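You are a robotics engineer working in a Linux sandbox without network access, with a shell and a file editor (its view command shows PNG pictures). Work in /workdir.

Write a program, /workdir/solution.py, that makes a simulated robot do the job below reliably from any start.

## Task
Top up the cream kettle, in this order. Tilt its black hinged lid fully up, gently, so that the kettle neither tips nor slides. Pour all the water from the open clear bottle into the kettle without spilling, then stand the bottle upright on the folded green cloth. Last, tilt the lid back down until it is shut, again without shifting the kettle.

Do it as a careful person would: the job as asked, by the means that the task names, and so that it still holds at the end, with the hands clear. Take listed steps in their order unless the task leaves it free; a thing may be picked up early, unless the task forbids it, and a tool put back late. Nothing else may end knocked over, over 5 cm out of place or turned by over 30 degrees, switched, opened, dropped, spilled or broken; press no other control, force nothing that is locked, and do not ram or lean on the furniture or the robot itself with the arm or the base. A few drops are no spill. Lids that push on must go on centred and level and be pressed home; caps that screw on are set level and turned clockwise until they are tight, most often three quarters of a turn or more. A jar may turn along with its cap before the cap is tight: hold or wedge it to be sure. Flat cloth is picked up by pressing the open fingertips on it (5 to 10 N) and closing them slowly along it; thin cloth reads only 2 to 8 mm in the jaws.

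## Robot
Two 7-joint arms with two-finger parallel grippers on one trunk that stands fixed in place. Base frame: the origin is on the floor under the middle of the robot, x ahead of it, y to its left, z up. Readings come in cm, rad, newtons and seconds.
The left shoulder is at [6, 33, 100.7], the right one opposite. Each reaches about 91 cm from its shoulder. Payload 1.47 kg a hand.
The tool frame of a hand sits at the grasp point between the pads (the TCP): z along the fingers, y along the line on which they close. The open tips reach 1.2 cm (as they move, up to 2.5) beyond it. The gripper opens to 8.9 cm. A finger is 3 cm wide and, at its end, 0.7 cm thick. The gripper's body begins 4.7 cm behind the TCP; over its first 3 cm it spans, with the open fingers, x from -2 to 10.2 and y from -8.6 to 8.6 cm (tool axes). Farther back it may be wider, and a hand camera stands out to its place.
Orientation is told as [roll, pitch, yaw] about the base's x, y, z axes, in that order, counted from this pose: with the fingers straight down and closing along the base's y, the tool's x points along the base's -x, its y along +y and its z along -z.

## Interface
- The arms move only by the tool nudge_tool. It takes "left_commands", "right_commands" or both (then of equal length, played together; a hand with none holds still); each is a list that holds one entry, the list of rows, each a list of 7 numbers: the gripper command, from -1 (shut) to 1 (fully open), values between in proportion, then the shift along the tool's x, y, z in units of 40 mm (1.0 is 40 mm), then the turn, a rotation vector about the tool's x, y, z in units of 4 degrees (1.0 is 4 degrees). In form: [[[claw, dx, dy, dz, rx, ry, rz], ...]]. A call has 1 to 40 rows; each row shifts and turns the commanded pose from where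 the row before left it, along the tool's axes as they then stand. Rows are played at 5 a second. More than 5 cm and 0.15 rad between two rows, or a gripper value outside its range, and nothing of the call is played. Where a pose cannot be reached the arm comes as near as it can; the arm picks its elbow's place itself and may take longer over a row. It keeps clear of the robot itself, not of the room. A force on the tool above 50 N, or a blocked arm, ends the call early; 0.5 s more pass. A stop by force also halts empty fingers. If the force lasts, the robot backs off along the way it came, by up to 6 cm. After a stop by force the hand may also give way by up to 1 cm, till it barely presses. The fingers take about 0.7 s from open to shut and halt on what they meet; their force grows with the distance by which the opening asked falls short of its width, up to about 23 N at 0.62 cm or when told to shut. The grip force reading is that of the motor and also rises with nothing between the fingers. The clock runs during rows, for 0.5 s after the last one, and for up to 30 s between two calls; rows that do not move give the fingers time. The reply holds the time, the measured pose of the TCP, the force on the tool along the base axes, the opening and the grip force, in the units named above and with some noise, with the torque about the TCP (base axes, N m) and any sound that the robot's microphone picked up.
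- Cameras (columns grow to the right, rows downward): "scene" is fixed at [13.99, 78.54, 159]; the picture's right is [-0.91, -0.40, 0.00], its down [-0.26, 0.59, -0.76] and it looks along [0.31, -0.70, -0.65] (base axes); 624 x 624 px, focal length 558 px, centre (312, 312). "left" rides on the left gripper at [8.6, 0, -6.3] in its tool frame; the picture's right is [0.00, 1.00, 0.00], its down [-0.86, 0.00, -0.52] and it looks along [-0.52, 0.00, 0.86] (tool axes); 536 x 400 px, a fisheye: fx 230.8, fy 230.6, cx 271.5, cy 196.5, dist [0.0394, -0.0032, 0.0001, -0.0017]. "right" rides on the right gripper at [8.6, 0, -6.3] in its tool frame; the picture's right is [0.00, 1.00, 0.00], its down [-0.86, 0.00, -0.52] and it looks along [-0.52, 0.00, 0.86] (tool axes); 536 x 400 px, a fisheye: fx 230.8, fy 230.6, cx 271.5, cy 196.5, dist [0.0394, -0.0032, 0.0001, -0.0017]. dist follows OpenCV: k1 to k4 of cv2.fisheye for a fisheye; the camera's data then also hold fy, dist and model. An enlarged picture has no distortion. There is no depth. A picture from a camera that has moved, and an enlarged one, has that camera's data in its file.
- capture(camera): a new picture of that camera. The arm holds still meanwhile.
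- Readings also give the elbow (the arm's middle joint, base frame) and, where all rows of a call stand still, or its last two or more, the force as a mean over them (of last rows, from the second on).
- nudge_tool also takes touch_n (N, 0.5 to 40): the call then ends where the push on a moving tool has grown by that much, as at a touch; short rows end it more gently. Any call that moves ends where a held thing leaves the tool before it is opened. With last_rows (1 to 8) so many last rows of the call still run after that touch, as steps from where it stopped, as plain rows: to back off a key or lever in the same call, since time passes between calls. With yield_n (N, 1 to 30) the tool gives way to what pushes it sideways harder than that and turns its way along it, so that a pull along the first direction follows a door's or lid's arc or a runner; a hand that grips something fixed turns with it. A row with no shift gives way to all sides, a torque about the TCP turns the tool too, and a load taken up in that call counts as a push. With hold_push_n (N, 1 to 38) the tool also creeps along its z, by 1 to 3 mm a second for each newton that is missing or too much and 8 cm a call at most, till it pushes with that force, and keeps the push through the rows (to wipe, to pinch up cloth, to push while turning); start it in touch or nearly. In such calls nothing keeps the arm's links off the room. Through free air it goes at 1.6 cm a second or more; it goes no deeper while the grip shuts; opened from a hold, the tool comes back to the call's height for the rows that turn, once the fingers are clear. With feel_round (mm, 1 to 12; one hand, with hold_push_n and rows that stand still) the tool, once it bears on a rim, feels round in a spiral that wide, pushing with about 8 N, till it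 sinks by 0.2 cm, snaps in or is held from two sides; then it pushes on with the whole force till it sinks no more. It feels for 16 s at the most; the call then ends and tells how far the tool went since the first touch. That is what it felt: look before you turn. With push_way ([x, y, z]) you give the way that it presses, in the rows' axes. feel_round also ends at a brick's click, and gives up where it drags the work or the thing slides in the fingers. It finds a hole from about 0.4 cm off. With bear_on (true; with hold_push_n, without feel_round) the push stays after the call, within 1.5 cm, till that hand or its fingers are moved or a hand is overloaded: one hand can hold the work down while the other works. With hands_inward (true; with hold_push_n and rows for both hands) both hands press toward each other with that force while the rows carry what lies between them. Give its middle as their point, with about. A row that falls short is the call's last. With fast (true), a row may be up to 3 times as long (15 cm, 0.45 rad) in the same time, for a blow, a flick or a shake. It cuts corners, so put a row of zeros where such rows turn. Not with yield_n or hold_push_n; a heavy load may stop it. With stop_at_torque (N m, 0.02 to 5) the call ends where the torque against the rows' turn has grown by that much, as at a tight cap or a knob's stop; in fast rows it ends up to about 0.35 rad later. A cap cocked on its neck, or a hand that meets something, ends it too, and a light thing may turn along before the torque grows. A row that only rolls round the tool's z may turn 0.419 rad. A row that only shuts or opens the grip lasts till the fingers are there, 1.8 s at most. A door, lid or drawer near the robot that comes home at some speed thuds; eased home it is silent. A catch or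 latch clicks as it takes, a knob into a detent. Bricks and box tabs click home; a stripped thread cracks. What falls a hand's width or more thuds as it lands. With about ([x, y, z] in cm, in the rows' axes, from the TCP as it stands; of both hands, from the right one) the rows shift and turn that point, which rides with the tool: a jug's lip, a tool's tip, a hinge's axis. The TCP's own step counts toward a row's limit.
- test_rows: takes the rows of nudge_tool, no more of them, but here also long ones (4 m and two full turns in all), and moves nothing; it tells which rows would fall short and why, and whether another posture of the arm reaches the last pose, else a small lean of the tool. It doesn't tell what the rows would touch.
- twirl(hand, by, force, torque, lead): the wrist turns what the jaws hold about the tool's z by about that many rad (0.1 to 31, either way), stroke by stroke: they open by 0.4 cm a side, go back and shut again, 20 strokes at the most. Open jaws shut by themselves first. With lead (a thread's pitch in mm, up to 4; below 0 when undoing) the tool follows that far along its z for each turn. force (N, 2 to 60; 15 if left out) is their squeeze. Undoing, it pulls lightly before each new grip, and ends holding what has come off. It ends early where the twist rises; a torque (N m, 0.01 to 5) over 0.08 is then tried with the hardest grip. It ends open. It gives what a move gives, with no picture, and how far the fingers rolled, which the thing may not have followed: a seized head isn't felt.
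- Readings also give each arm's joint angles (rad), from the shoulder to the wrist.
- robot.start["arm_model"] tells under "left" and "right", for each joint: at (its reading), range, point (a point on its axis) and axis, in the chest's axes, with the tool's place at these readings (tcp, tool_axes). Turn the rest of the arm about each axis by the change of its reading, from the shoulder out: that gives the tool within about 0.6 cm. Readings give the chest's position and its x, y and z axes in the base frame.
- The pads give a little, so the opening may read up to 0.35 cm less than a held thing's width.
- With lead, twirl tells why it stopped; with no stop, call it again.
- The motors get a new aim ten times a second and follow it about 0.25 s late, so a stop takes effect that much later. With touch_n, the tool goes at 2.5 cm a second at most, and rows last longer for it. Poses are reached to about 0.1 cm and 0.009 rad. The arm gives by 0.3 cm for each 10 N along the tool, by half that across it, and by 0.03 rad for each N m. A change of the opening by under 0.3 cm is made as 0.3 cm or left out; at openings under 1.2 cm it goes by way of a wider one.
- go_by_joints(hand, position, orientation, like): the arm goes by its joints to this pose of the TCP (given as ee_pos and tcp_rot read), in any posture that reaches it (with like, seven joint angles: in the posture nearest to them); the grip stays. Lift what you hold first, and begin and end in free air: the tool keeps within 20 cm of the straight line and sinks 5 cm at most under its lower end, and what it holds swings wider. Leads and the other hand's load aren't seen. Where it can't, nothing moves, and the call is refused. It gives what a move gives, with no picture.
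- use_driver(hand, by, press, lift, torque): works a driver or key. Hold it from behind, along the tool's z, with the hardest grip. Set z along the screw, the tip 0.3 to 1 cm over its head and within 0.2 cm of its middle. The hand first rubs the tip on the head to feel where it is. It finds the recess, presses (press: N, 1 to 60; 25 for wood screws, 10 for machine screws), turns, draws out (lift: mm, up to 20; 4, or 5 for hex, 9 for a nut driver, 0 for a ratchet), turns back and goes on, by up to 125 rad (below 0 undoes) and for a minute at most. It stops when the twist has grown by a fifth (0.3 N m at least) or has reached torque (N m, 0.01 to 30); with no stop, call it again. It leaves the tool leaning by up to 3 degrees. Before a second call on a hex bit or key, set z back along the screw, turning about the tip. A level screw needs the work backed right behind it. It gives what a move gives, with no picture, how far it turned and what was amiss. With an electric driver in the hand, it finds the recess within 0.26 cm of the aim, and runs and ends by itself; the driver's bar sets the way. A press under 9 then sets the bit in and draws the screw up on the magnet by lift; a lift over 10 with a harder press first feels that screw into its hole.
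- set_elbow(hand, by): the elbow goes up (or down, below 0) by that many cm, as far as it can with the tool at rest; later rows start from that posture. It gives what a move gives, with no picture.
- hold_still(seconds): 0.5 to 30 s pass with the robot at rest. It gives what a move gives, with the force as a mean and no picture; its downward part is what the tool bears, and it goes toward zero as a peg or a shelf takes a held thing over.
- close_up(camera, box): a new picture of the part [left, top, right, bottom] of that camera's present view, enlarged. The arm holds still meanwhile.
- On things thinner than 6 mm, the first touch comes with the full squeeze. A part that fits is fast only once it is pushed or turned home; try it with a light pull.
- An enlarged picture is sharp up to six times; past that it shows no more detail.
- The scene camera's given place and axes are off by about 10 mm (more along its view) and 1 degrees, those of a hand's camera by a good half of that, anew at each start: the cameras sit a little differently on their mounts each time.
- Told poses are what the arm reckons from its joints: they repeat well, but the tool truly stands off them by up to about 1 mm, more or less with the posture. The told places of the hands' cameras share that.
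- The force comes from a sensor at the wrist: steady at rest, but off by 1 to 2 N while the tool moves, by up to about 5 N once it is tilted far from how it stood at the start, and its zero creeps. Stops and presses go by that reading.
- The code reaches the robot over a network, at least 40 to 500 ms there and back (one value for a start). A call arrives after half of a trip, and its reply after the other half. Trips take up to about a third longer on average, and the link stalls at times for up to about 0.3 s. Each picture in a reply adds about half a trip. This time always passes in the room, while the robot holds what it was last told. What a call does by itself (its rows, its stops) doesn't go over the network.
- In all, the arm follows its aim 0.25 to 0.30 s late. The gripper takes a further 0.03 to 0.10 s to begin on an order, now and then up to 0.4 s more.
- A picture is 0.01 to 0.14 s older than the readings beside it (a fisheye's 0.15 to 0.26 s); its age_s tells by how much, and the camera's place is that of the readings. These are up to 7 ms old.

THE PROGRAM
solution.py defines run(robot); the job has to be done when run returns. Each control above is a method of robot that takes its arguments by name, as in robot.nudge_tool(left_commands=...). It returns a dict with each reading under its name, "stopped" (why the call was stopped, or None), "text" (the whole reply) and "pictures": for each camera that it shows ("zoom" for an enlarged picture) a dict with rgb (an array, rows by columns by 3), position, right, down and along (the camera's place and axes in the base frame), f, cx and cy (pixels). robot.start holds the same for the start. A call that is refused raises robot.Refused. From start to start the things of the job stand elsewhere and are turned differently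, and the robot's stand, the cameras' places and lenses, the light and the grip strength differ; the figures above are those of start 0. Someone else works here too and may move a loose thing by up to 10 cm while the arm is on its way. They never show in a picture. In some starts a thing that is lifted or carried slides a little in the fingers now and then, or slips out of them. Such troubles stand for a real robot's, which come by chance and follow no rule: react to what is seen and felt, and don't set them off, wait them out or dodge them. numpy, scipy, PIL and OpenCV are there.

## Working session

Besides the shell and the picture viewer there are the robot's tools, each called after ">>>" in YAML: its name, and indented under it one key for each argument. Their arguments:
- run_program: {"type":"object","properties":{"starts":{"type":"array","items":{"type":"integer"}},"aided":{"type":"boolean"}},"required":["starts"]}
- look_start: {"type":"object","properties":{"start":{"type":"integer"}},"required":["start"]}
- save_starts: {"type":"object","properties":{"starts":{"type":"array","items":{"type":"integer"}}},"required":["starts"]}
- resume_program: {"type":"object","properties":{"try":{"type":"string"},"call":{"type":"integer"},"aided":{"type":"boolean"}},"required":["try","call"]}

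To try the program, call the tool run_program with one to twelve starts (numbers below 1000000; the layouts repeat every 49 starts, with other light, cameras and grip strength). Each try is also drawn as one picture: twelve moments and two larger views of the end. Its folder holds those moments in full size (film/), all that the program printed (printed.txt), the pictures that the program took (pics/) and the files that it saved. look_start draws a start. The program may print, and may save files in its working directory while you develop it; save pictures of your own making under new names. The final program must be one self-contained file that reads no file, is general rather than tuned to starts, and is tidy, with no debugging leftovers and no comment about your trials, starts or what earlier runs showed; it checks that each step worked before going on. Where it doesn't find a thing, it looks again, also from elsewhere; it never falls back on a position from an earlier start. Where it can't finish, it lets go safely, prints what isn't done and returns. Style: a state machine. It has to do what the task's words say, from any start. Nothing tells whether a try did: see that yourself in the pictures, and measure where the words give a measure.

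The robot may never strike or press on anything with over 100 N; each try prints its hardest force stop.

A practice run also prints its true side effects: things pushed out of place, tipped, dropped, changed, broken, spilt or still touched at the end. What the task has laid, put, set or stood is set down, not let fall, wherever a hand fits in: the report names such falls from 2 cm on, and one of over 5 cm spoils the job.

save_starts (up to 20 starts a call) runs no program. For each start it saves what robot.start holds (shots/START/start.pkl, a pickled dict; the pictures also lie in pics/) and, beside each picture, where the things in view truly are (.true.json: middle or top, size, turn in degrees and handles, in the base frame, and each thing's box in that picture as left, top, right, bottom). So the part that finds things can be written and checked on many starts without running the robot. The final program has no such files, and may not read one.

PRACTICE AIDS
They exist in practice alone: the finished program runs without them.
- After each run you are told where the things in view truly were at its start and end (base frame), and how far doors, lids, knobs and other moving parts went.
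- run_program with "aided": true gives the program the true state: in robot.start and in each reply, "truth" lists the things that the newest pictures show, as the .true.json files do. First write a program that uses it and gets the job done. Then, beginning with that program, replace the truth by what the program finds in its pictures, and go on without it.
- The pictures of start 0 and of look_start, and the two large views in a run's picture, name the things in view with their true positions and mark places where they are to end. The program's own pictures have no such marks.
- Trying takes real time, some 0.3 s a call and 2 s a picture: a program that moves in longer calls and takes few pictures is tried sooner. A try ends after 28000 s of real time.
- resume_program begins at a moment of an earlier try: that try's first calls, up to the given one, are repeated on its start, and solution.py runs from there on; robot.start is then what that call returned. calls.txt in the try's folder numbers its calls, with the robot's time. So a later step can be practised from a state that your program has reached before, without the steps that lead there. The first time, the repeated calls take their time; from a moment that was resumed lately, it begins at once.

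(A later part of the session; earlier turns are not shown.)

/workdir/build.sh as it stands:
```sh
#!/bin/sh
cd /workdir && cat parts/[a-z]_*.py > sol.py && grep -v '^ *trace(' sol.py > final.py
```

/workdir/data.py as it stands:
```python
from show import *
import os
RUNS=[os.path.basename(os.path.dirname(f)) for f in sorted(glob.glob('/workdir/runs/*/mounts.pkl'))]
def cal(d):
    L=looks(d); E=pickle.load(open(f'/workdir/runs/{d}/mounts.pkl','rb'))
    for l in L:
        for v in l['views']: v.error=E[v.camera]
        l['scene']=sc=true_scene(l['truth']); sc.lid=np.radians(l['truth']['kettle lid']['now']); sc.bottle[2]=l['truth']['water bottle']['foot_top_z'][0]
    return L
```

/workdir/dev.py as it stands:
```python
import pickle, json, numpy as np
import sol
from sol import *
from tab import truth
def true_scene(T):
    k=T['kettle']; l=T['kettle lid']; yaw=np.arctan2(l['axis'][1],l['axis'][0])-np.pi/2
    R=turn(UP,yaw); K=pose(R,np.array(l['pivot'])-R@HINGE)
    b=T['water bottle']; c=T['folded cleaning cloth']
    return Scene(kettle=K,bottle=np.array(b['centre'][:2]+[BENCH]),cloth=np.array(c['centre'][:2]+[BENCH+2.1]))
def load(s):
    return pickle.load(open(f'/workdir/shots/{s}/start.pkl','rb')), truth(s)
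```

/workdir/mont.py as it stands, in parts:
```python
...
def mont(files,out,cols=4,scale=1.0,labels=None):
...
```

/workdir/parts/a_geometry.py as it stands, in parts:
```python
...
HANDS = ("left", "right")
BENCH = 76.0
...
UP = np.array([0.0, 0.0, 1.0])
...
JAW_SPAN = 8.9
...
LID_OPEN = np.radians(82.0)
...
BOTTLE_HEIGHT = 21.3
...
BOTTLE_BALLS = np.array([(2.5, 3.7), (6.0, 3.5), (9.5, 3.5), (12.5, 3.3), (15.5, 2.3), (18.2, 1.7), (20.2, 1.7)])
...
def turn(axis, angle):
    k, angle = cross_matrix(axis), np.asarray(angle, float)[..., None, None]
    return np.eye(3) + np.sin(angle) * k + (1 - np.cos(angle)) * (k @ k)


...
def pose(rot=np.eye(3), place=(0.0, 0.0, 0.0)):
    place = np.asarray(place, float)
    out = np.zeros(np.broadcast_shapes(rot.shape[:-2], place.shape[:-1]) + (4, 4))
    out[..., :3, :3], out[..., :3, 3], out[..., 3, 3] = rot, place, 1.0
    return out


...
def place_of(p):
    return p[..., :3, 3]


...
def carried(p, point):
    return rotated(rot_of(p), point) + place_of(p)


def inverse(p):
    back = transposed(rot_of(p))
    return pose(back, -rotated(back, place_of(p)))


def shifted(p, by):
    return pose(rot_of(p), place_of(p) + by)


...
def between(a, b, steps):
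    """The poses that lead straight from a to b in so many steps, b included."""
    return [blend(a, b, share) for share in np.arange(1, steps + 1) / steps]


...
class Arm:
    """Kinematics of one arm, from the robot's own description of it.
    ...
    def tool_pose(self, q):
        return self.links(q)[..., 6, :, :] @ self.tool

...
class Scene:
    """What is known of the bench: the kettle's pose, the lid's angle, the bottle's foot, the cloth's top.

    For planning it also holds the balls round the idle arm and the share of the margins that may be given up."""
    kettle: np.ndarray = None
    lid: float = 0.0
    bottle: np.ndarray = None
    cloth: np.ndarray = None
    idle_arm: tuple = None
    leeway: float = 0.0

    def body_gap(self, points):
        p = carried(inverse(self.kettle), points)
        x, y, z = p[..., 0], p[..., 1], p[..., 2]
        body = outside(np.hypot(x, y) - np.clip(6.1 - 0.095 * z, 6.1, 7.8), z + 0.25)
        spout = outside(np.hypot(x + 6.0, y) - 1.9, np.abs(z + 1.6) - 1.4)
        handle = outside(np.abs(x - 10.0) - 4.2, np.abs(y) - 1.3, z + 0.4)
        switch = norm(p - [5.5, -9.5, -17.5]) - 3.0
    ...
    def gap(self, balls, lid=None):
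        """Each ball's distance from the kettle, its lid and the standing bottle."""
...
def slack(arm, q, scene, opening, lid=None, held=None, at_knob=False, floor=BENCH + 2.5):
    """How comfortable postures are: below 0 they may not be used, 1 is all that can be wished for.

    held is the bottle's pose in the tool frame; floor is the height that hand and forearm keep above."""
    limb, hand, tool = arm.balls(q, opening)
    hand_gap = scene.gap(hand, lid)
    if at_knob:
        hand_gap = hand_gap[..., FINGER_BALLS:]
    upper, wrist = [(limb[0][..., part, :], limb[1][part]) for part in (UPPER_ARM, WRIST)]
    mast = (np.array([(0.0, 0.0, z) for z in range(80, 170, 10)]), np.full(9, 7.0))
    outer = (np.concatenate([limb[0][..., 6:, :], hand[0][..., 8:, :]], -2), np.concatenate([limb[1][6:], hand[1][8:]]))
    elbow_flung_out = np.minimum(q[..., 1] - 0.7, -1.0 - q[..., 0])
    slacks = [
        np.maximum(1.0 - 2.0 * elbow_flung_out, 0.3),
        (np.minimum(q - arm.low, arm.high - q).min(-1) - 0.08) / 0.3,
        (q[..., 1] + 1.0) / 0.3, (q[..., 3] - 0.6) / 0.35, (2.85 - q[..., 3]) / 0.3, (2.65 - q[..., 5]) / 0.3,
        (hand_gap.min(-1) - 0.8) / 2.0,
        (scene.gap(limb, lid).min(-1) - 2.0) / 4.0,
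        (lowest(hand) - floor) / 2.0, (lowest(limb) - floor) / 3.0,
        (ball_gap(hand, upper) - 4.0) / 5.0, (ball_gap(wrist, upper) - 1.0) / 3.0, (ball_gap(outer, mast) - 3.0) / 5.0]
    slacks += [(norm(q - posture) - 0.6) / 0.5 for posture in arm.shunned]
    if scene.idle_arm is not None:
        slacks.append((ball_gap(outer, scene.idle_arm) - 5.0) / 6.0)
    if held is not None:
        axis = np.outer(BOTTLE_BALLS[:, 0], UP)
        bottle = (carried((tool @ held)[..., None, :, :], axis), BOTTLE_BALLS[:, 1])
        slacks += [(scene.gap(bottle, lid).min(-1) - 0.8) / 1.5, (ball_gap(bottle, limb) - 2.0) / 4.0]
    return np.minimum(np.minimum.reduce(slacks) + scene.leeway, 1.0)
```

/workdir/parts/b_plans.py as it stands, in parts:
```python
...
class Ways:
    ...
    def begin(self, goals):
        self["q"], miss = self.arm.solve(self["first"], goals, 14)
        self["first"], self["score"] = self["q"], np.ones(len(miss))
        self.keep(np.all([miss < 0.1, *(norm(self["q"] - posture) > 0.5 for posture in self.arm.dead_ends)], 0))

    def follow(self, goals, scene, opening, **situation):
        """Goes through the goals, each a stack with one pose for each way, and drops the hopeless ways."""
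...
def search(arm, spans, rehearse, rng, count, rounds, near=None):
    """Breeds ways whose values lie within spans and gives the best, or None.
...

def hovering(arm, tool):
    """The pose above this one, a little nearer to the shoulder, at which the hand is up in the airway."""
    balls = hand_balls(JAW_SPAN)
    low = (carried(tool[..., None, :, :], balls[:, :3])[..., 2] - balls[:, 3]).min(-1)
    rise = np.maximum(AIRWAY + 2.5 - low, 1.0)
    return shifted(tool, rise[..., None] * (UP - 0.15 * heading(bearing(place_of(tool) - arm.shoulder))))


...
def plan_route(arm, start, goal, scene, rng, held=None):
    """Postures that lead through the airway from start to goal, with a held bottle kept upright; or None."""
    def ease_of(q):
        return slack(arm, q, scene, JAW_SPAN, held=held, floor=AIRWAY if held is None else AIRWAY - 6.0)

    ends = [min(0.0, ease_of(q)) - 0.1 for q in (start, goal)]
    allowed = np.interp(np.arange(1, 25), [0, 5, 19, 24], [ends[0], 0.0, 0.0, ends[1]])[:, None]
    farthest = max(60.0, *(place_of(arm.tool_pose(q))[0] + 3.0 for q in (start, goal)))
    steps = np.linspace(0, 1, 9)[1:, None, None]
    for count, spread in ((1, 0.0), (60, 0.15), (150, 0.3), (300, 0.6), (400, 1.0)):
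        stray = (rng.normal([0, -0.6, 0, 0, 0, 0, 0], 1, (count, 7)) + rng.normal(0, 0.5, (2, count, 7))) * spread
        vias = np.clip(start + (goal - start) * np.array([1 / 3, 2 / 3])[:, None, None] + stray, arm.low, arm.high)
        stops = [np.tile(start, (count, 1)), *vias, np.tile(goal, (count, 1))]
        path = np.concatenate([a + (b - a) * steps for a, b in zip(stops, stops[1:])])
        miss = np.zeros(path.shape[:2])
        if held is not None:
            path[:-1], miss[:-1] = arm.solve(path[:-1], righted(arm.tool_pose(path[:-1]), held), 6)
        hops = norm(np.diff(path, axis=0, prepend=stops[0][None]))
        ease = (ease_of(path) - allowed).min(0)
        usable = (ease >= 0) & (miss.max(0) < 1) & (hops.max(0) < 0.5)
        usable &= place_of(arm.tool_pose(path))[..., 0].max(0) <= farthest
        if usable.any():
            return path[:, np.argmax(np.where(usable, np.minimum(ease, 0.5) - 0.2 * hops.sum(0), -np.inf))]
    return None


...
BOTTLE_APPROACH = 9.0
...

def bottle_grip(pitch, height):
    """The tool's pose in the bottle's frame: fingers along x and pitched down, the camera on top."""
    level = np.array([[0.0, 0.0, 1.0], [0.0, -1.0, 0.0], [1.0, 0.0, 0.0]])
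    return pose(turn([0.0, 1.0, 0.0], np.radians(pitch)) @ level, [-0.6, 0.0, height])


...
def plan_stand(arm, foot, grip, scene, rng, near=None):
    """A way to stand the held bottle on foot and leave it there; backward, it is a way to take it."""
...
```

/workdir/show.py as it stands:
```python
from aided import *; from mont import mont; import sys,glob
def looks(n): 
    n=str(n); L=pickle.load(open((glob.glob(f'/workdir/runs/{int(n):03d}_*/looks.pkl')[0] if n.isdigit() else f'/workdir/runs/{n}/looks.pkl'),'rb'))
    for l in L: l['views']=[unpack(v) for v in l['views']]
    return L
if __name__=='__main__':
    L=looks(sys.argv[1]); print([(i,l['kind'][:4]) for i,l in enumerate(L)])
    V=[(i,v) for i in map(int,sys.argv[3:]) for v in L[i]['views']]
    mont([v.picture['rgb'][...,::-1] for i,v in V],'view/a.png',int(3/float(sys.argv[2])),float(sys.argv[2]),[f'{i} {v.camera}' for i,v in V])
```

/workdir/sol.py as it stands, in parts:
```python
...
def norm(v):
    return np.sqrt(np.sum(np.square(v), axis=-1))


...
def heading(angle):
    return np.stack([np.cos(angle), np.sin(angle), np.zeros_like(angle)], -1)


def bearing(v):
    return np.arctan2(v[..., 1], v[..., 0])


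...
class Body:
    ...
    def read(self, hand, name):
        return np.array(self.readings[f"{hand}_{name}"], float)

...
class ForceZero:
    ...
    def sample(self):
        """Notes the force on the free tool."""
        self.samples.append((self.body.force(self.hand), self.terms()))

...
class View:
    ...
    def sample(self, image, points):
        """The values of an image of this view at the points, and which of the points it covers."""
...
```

View /workdir/view/a.png

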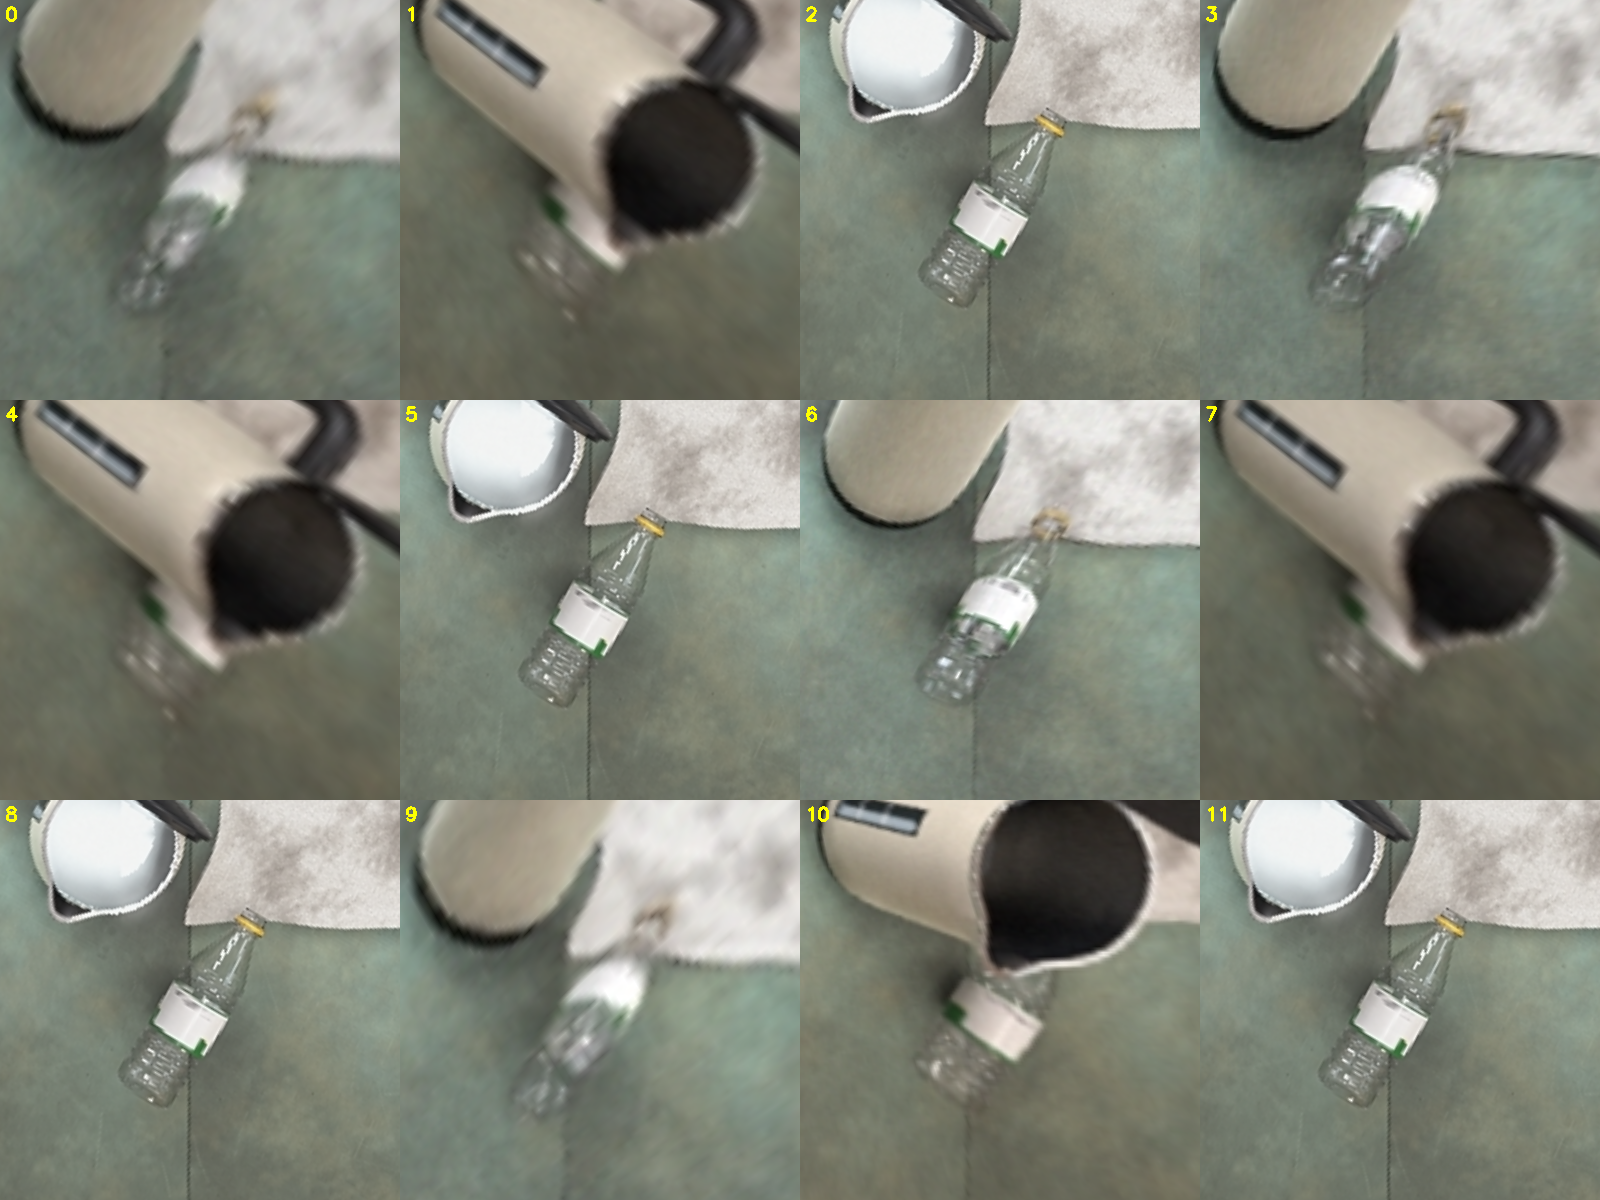

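```bash
cd /workdir && python3 - <<'EOF'
from data import *
ims=[];lab=[]
for d in ['032_start87','032_start88','032_start90','032_start91','032_start93','032_start95']:
    L=cal(d); l=[l for l in L if l['kind']=='bottle'][1]; foot=l['result'].bottle
    for v in l['views'][:2]:
        a=bearing(v.eye-foot)+np.linspace(-1.4,1.4,200); h=np.linspace(16,4,300)
        P=foot+3.2*heading(a)[None]+h[:,None,None]*UP
        c,cov=v.sample(v.picture['rgb'],P); im=np.ascontiguousarray((c*cov[...,None])[...,::-1].astype(np.uint8))
        for z in range(5,16): cv2.line(im,(0,int((16-z)*25)),(8,int((16-z)*25)),(0,0,255)); cv2.putText(im,str(z),(10,int((16-z)*25)+4),0,.35,(0,0,255))
        ims.append(im); lab.append(v.camera+f' {norm(v.eye-foot):.0f}')
mont(ims,'view/a.png',6,1.4,lab)
EOF
```

```text
(no output)
```

View /workdir/view/a.png

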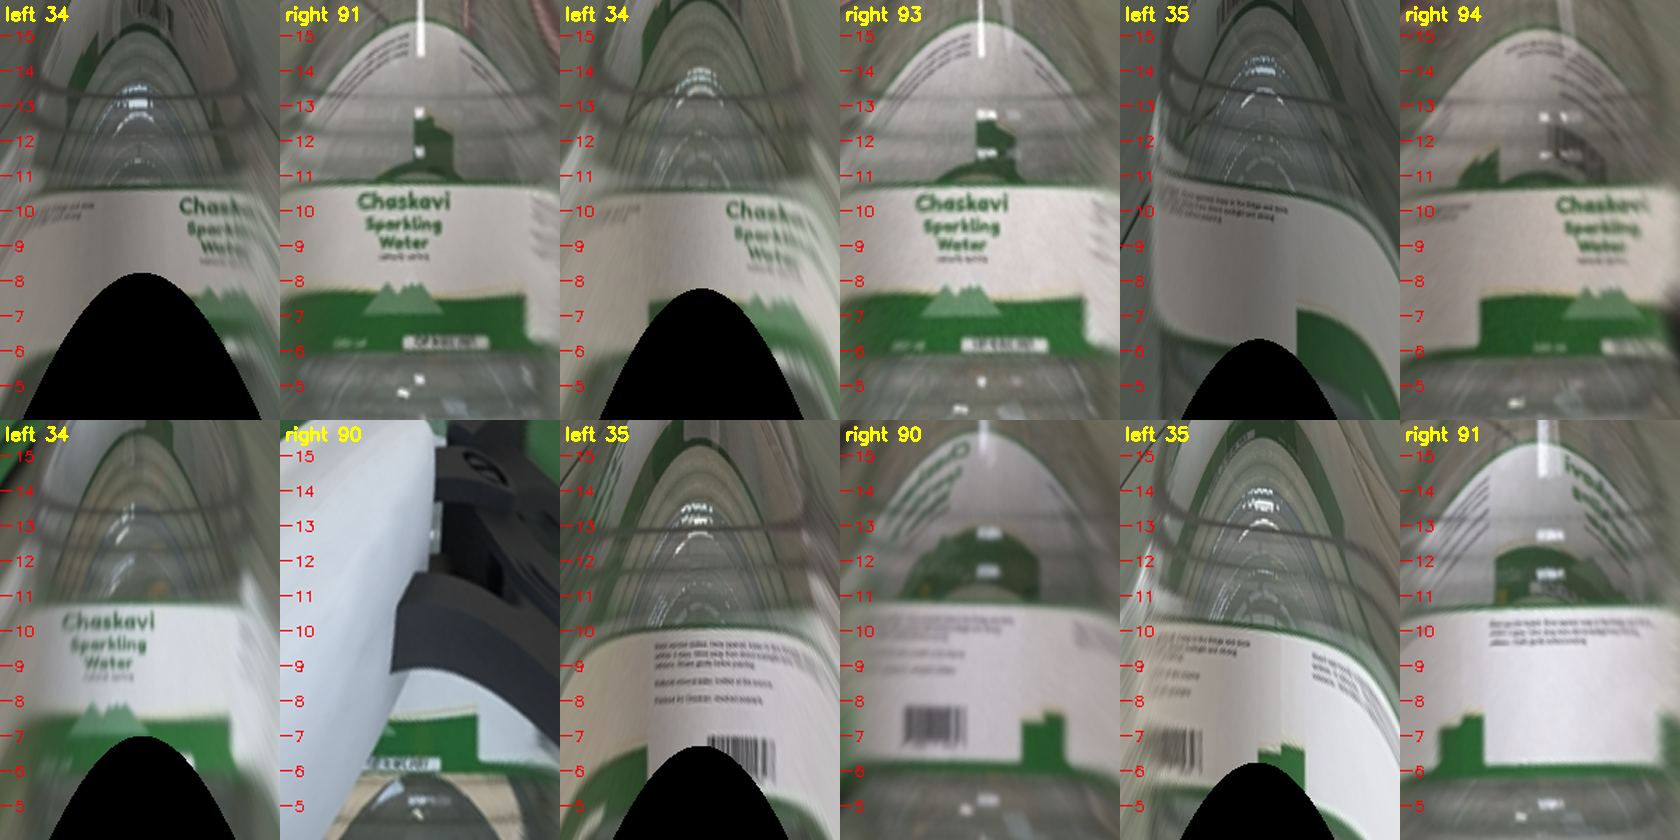

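```bash
cd /workdir && cp -r parts parts_before_pick && python3 - <<'EOF'
def sub(path, old, new):
    s=open(path).read(); assert s.count(old)==1,(path,old,s.count(old))
    open(path,'w').write(s.replace(old,new))
A='parts/a_geometry.py'; B='parts/b_plans.py'
sub(A,'''the bottle's foot, the cloth's top.

''','''the standing bottle's foot,
    the cloth's top and, if the bottle has fallen, its pose with x pointing down.

''')
sub(A,'''    cloth: np.ndarray = None
''','''    cloth: np.ndarray = None
    fallen: np.ndarray = None
''')
sub(B,'''def hovering(arm, tool):
    """The pose above this one, a little nearer to the shoulder, at which the hand is up in the airway."""''','''def hovering(arm, tool, draw=0.15):
    """The pose above this one at which the hand is up in the airway, drawn toward the shoulder by a share of its rise."""''')
sub(B,'''    return shifted(tool, rise[..., None] * (UP - 0.15 * heading(bearing(place_of(tool) - arm.shoulder))))''','''    outward = heading(bearing(place_of(tool) - arm.shoulder))
    return shifted(tool, rise[..., None] * (UP - np.asarray(draw)[..., None] * outward))''')
sub(B,'''from start to goal, with a held bottle kept upright; or None."""''','''from start to goal, with an upright bottle kept so; or None."""''')
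sub(B,'''        if held is not None:
            path[:-1]''','''        if held is not None and (arm.tool_pose(start) @ held)[2, 2] > 0.5:
            path[:-1]''')
sub(B,'''def bottle_grip(pitch, height):
    """The tool's pose in the bottle's frame: fingers along x and pitched down, the camera on top."""
    level = np.array([[0.0, 0.0, 1.0], [0.0, -1.0, 0.0], [1.0, 0.0, 0.0]])
    return pose(turn([0.0, 1.0, 0.0], np.radians(pitch)) @ level, [-0.6, 0.0, height])
''','''def bottle_grip(pitch, height, short=0.6, roll=0.0):
    """The tool's pose in the bottle's frame: fingers along x, pitched down and short of the axis; unrolled, the camera is on top."""
    level = np.array([[0.0, 0.0, 1.0], [0.0, -1.0, 0.0], [1.0, 0.0, 0.0]])
    return pose(turn([0.0, 1.0, 0.0], np.radians(pitch)) @ level @ turn(UP, roll), [-short, 0.0, height])
''')
s=open(B).read()
s+='''

def picking(fallen, way, back=0.0):
    """The tool's pose at which it holds the fallen bottle, or so far back from that; the way's lean is about the bottle's axis."""
    return fallen @ pose(turn(UP, way["lean"]), -back * heading(way["lean"]))


def plan_pick(arm, grip, foot, scene, rng):
    """A way to pick the fallen bottle up that leads on to standing it on foot."""
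    def rehearse(ways):
        ways.begin(picking(scene.fallen, ways) @ grip)
        ways.follow([picking(scene.fallen, ways) @ grip], scene, JAW_SPAN, floor=BENCH - 0.2)
        off = picking(scene.fallen, ways, BOTTLE_APPROACH) @ grip
        ways.follow([off] + between(off, hovering(arm, off, ways["draw"]), 4), scene, JAW_SPAN, held=inverse(grip))
        ways["hover"] = ways["q"]
        return -0.5 * np.abs(ways["lean"]) - 0.2 * ways["draw"]

    pick = search(arm, {"lean": (-0.7, 0.7), "draw": (0.0, 0.9)}, rehearse, rng, 400, 3)
    stand = pick and plan_stand(arm, foot, grip, scene, rng, near=pick["hover"])
    if not stand or plan_route(arm, pick["hover"], stand["first"], scene, rng, inverse(grip)) is None:
        return None
    return dict(pick, grip=grip, score=min(pick["score"], stand["score"]))
'''
open(B,'w').write(s)
EOF
./build.sh; cat > ly.py <<'EOF'
from dev import *
import sys,time
np.set_printoptions(suppress=True,precision=2,linewidth=200)
def lying(x,y,psi):
    z=heading(psi); return pose(np.column_stack([-UP,np.cross(z,-UP),z]),[x,y,BENCH+3.2]-BOTTLE_HEIGHT/2*z)
rng=np.random.default_rng(int(sys.argv[1])); P=np.pi
GS=dict(a=(15,9.3,1,0),b=(-10,11,1,0),c=(25,7,1,0),d=(20,11,1,P),e=(45,11,1,P),f=(0,9.3,1,0),g=(35,10,1,P),h=(-20,12,1.3,0))
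t0=time.time()
while time.time()-t0<480:
    s=rng.integers(49); d,T=load(s); sc=true_scene(T); sc.lid=LID_OPEN; home=sc.bottle; sc.bottle=None
    k=place_of(sc.kettle); c=k+(sc.cloth-k)*rng.uniform(0.1,1); c=c+heading(rng.uniform(0,7))*rng.uniform(3,16); psi=rng.uniform(-np.pi,np.pi); b=lying(c[0],c[1],psi)
    if c[0]<41 or (sc.gap((carried(b,np.outer(BOTTLE_BALLS[:,0],UP)),BOTTLE_BALLS[:,1]))).min()<0: continue
    sc.fallen=b; out=[]
    for key,g in GS.items():
        for h in HANDS:
            w=plan_pick(Arm(h,d),bottle_grip(*g),sc.cloth,sc,rng)
            if w: out.append(f"{key}{h[0]}{w['score']:.1f}")
    if not out:
      for key,g in GS.items():
        for h in HANDS:
            w=plan_pick(Arm(h,d),bottle_grip(*g),home,sc,rng)
            if w: out.append(f"HOME-{key}{h[0]}{w['score']:.1f}")
    print(s,c[:2].round(0),round(np.degrees(psi)),'kettle',round(norm((c-k)[:2])),' '.join(out),flush=True)
EOF
export OMP_NUM_THREADS=1; python3 ly.py 1 > t0.txt 2>&1 & python3 ly.py 2 > t1.txt 2>&1; wait; cat t0.txt t1.txt
```

```text
23 [65. 50.] -68 kettle 71 al1.0 bl0.5 cl1.0 dl1.0 el1.0 fl1.0 gl1.0
25 [63. 20.] 70 kettle 48 al1.0 bl0.5 br0.5 cl1.0 dl1.0 el1.0 fl1.0 fr0.1 gl1.0
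24 [51. -1.] 87 kettle 29 al1.0 ar1.0 bl0.5 br0.9 cl1.0 cr1.0 dl1.0 dr1.0 el1.0 er1.0 fl1.0 fr1.0 gl1.0 gr1.0 hl0.0 hr0.2
36 [70. 21.] -136 kettle 47 al1.0 bl0.5 cl1.0 dl1.0 el1.0 fl1.0 gl1.0 gr0.1
37 [68. 13.] 138 kettle 37 al1.0 ar0.8 bl0.5 br0.5 cl1.0 cr0.7 dl1.0 dr0.8 el1.0 er0.1 fl1.0 fr0.8 gl1.0 gr0.7
13 [59. 28.] -156 kettle 56 al1.0 ar0.0 bl0.5 cl1.0 cr0.2 dl1.0 dr0.7 el1.0 fl1.0 gl1.0 hl0.1
27 [65.  3.] -31 kettle 38 ar1.0 bl0.5 br0.9 cr1.0 dr0.9 fl1.0 fr1.0 gr0.6
32 [58.  8.] -78 kettle 27 al1.0 ar1.0 bl0.5 br0.5 cl1.0 cr1.0 dl0.9 dr0.8 fl1.0 fr1.0 gl0.3 gr0.3
43 [47.  4.] 111 kettle 20 al1.0 bl0.7 cl1.0 dl1.0 el1.0 fl1.0 gl1.0 hl0.2
14 [72.  8.] 97 kettle 30 al1.0 ar0.4 bl0.5 br0.5 cl1.0 cr0.2 dl1.0 dr0.1 el1.0 fl1.0 fr0.7 gl1.0
21 [75. 11.] -103 kettle 29 al1.0 bl0.5 cl1.0 dl1.0 el0.4 fl1.0 gl0.8
42 [63. 11.] 99 kettle 27 al1.0 ar0.9 bl0.5 br0.5 cl1.0 cr0.7 dl1.0 dr0.6 el1.0 fl1.0 fr1.0 gl1.0 gr0.1
41 [64. 12.] 168 kettle 43 al1.0 ar1.0 bl0.5 br0.5 cl1.0 cr1.0 dl1.0 dr1.0 el0.9 fl1.0 fr0.9 gl1.0 gr0.7
3 [58. 35.] 122 kettle 70 al1.0 bl0.5 cl1.0 dl1.0 el1.0 fl1.0 gl1.0
13 [55. 29.] -71 kettle 57 al1.0 ar0.7 bl0.5 br0.2 cl1.0 cr0.7 dl1.0 dr0.8 el1.0 fl1.0 fr0.4 gl1.0 hl0.2
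14 [73. -4.] -136 kettle 18 al0.1 ar0.1 bl0.1 cl0.4 cr0.4 dl0.0 dr0.0 fl0.2 fr0.2 gl0.0 gr0.0
0 [71. 18.] -126 kettle 35 al1.0 bl0.5 cl1.0 dl1.0 el0.9 er0.4 fl1.0 gl1.0 gr0.8 hl0.0
41 [68.  4.] 173 kettle 36 al1.0 ar1.0 bl0.5 br0.5 cl1.0 cr1.0 dl1.0 dr1.0 el1.0 fl1.0 fr0.9 gl1.0 gr0.7
9 [56. 25.] -99 kettle 52 al1.0 ar0.9 bl0.5 cl1.0 cr1.0 dl1.0 dr1.0 el1.0 er1.0 fl1.0 fr0.2 gl1.0 gr1.0
46 [50. 42.] 66 kettle 66 al1.0 bl0.5 cl1.0 dl1.0 el1.0 fl1.0 gl1.0
6 [46. 20.] 45 kettle 68 al1.0 ar0.1 bl0.5 br0.9 cl1.0 dl1.0 el1.0 fl1.0 fr1.0 gl1.0 hr0.2
5 [43. 23.] 111 kettle 54 al1.0 ar1.0 bl0.5 br0.9 cl1.0 cr0.9 dl1.0 dr0.8 el1.0 fl1.0 fr0.9 gl1.0 hr0.2
47 [57. 43.] -48 kettle 71 al1.0 bl0.5 cl1.0 dl1.0 el1.0 fl1.0 gl1.0
22 [63. 21.] -178 kettle 30 al1.0 ar0.7 bl0.5 cl1.0 cr0.7 dl1.0 dr1.0 el1.0 fl1.0 gl1.0 gr0.5
20 [49.  1.] -71 kettle 30 al1.0 ar1.0 bl0.5 br0.9 cl1.0 cr1.0 dl1.0 dr1.0 el0.4 er0.5 fl1.0 fr1.0 gl1.0 gr1.0
40 [ 64. -10.] 61 kettle 26 al1.0 ar1.0 bl0.5 br0.5 cl1.0 cr1.0 dl1.0 dr1.0 el0.9 fl1.0 fr1.0 gl1.0 gr0.6
32 [61.  0.] -130 kettle 19 al1.0 ar1.0 bl0.5 br0.5 cl1.0 cr1.0 dl1.0 dr0.9 el0.6 er0.6 fl1.0 fr0.9 gl0.8 gr0.8
19 [ 53. -23.] -116 kettle 17 al0.8 bl0.6 cl0.7 dl0.6 fl1.0 gl0.2 hl0.1
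6 [ 66. -12.] -85 kettle 33 al0.4 ar1.0 bl0.5 br0.9 cl0.1 cr1.0 dr1.0 er0.7 fl0.9 fr1.0 gr1.0 hr0.2
38 [61. 14.] 93 kettle 36 al1.0 ar0.7 bl0.5 br0.9 cl1.0 cr0.5 dl1.0 dr0.4 el1.0 fl1.0 fr1.0 gl1.0 hl0.1 hr0.6
46 [70. 13.] 27 kettle 33 al1.0 bl0.5 cl0.9 dl0.8 fl1.0 gl0.1
33 [78. 19.] -18 kettle 38 bl0.5
6 [ 49. -12.] -137 kettle 38 al1.0 ar1.0 bl0.5 br0.9 cl1.0 cr1.0 dl1.0 dr1.0 el1.0 er0.9 fl1.0 fr1.0 gl1.0 gr0.9 hr0.2
35 [68. 29.] 148 kettle 60 al1.0 bl0.5 cl1.0 dl1.0 el1.0 fl1.0 gl1.0
0 [54. 35.] -6 kettle 54 al1.0 bl0.5 br0.1 cl1.0 dl1.0 el1.0 fl1.0 fr0.1 gl1.0 hr0.3
5 [ 51. -12.] 175 kettle 20 al1.0 ar1.0 bl0.5 br0.9 cl1.0 cr0.9 dl1.0 dr0.8 el1.0 fl1.0 fr0.9 gl1.0 hl0.1 hr0.2
14 [ 66. -10.] -123 kettle 17 al0.6 ar0.6 bl0.5 br0.5 cl0.5 cr0.5 dl0.0 dr0.0 fl0.8 fr0.8
34 [52. 31.] -36 kettle 62 al1.0 ar0.6 bl0.5 br0.6 cl1.0 cr0.5 dl1.0 dr0.5 el1.0 fl1.0 fr0.7 gl1.0 gr0.3 hr0.2
3 [49. 32.] 74 kettle 66 al1.0 bl0.5 br0.3 cl1.0 dl1.0 el1.0 fl1.0 gl1.0
0 [44. 18.] 128 kettle 43 al1.0 ar1.0 bl0.5 br0.9 cl1.0 cr1.0 dl0.9 dr1.0 el0.9 er0.4 fl1.0 fr1.0 gl1.0 gr1.0 hr0.6
1 [52. 17.] -175 kettle 46 al1.0 ar1.0 bl0.5 br0.7 cl1.0 cr1.0 dl1.0 dr1.0 el1.0 fl1.0 fr1.0 gl1.0 gr0.2
5 [62. 29.] 18 kettle 57 al1.0 bl0.5 cl1.0 dl1.0 fl1.0 gl1.0 hl0.1 hr0.0
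7 [61. -4.] 28 kettle 23 al1.0 ar1.0 bl0.5 br0.9 cl1.0 cr0.7 dl1.0 el0.4 fl1.0 fr1.0 gl0.9 hr0.2
41 [ 63. -10.] 36 kettle 21 al1.0 ar1.0 bl0.5 br0.5 cl0.9 cr1.0 dl0.9 dr0.7 el0.2 fl1.0 fr1.0 gl0.5
12 [62. 12.] 46 kettle 46 al1.0 bl0.5 br0.5 cl1.0 dl1.0 el1.0 fl1.0 fr0.6 gl1.0
45 [52. 13.] 97 kettle 42 al1.0 ar1.0 bl0.5 br0.5 cl1.0 cr1.0 dl1.0 dr1.0 el1.0 fl1.0 fr1.0 gl1.0 gr0.6
7 [57.  9.] -148 kettle 35 al1.0 ar0.8 bl0.5 br0.4 cl1.0 cr0.9 dl1.0 dr1.0 el1.0 er0.9 fl1.0 fr0.7 gl1.0 gr1.0
13 [49.  9.] -15 kettle 38 al1.0 ar0.8 bl0.5 br0.8 cl1.0 cr0.9 dl1.0 dr0.6 el1.0 fl1.0 fr0.8 gl1.0 hl0.1 hr0.2
18 [60. 13.] 46 kettle 38 al1.0 bl0.5 cl1.0 dl1.0 el1.0 fl1.0 gl1.0
20 [ 65. -14.] -171 kettle 13 al0.4 ar0.4 bl0.1 br0.1 cl0.5 cr0.4 dl0.1 dr0.1 fl0.4 fr0.4 gl0.1 gr0.1
33 [81. 31.] -54 kettle 50 al0.4 bl0.5 cl0.1 dl0.0 fl0.9
24 [58.  1.] 156 kettle 26 al1.0 ar1.0 bl0.5 br0.9 cl1.0 cr1.0 dl1.0 dr1.0 el1.0 er1.0 fl1.0 fr1.0 gl1.0 gr1.0 hr0.2
12 [68. 26.] 137 kettle 59 al1.0 bl0.5 cl1.0 dl1.0 el1.0 fl1.0 gl1.0
40 [64.  8.] 84 kettle 44 al1.0 ar0.8 bl0.5 br0.5 cl1.0 cr0.6 dl1.0 dr0.4 el1.0 fl1.0 fr1.0 gl1.0
32 [56. 17.] 31 kettle 36 al1.0 bl0.5 br0.5 cl1.0 dl1.0 el1.0 fl1.0 fr1.0 gl1.0
15 [61. 19.] -133 kettle 27 al1.0 ar0.5 bl0.5 cl1.0 cr0.8 dl1.0 dr1.0 el1.0 fl1.0 gl1.0 gr0.7
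26 [63. 12.] -126 kettle 22 al1.0 ar1.0 bl0.5 cl1.0 cr1.0 dl1.0 dr1.0 el1.0 fl1.0 fr0.1 gl1.0 gr1.0
1 [52. 27.] 77 kettle 55 al1.0 bl0.5 br0.8 cl1.0 dl1.0 el1.0 fl1.0 fr0.6 gl1.0
45 [72. -5.] -2 kettle 26 bl0.5 br0.5 fl0.5 fr0.8
7 [ 64. -12.] 126 kettle 16 al0.7 ar0.8 br0.3 cl0.5 cr0.5 dl1.0 dr1.0 el1.0 er0.9 fr0.5 gl0.9 gr0.9
2 [51.  2.] 145 kettle 40 al1.0 bl0.5 cl1.0 dl1.0 el1.0 fl1.0 gl1.0
2 [73. 14.] -172 kettle 47 al1.0 bl0.5 cl1.0 dl1.0 el1.0 fl0.9 gl1.0
39 [ 58. -10.] -43 kettle 25 ar1.0 bl0.6 br0.9 cr1.0 dr1.0 er0.1 fl1.0 fr1.0 gr0.9 hl0.2 hr0.2
44 [64.  0.] 124 kettle 23 al1.0 ar1.0 bl0.5 br0.5 cl1.0 cr1.0 dl1.0 dr1.0 el1.0 er1.0 fl1.0 fr1.0 gl1.0 gr1.0
8 [69. 14.] 115 kettle 50 al1.0 ar0.4 bl0.5 br0.5 cl1.0 cr0.3 dl1.0 dr0.3 el1.0 fl1.0 fr0.7 gl1.0
38 [61.  6.] -168 kettle 28 al1.0 ar1.0 bl0.5 br0.5 cl1.0 cr1.0 dl1.0 dr1.0 el1.0 er1.0 fl1.0 fr1.0 gl1.0 gr1.0 hl0.2 hr0.2
34 [42. 31.] -56 kettle 64 al1.0 ar1.0 bl0.5 br0.9 cl1.0 cr1.0 dl1.0 dr1.0 el1.0 fl1.0 fr1.0 gl1.0 gr0.8 hr0.2
25 [ 51. -12.] -20 kettle 15 al0.9 ar0.8 bl0.5 br0.5 cl0.9 cr0.9 dl0.5 dr0.5 fl1.0 fr0.9
32 [53. -1.] -89 kettle 19 al0.9 ar0.9 bl0.5 br0.5 cl1.0 cr1.0 dl0.8 dr0.8 el0.2 er0.2 fl1.0 fr1.0 gl0.5 gr0.5
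47 [56. 17.] -162 kettle 47 al1.0 ar0.7 bl0.5 br0.5 cl1.0 cr0.6 dl1.0 dr0.4 el1.0 fl1.0 fr0.6 gl1.0
42 [58.  2.] -71 kettle 20 al0.4 ar0.4 bl0.5 br0.5 cl0.7 cr0.7 dl0.5 dr0.5 fl1.0 fr1.0 gl0.2 gr0.2
18 [78. 12.] -178 kettle 34 al1.0 cl1.0 dl1.0 el1.0 gl1.0
25 [47. 11.] 164 kettle 39 al1.0 ar0.8 bl0.5 br0.5 cl1.0 cr1.0 dl1.0 dr0.9 el0.9 fl1.0 fr0.9 gl1.0
31 [51. 20.] 127 kettle 50 al1.0 ar0.7 bl0.5 br0.5 cl1.0 cr0.6 dl1.0 dr0.4 el1.0 fl1.0 fr0.6 gl1.0
7 [68. 34.] -32 kettle 61 al1.0 bl0.5 cl1.0 dl1.0 fl1.0 gl0.4
13 [61. 13.] -135 kettle 41 al1.0 ar0.8 bl0.5 cl1.0 cr0.8 dl1.0 dr0.7 el1.0 fl1.0 gl1.0 hl0.1
39 [47. 19.] -70 kettle 54 al1.0 ar1.0 bl0.5 br0.9 cl1.0 cr1.0 dl1.0 dr1.0 el1.0 er1.0 fl1.0 fr1.0 gl1.0 gr1.0 hl0.2 hr0.2
3 [54. 23.] 35 kettle 57 al1.0 bl0.5 br0.5 cl1.0 dl1.0 el1.0 fl1.0 fr0.5 gl1.0
38 [67. 17.] -113 kettle 40 al1.0 ar0.5 bl0.5 cl1.0 cr0.7 dl1.0 dr1.0 el1.0 er1.0 fl1.0 gl1.0 gr1.0 hl0.2
46 [62. 18.] -149 kettle 39 al1.0 bl0.5 cl1.0 dl1.0 el1.0 fl1.0 gl1.0
31 [69. 12.] -4 kettle 40 al0.6 bl0.5 br0.5 fl1.0 fr0.6
39 [ 57. -20.] -34 kettle 14 ar0.6 bl0.5 br0.5 cr0.8 dr0.3 fl0.5 fr1.0 hl0.2 hr0.2
31 [71. -4.] 24 kettle 25 al0.5 bl0.5 br0.5 cl0.3 dl0.2 fl1.0 fr0.5
29 [62. 11.] -104 kettle 40 al1.0 ar1.0 bl0.5 br0.7 cl1.0 cr1.0 dl1.0 dr1.0 el1.0 er1.0 fl1.0 fr0.9 gl1.0 gr1.0 hr0.4
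47 [80. 20.] 79 kettle 45 al0.9 bl0.5 cl0.8 dl0.8 el0.4 fl1.0 gl0.6
```

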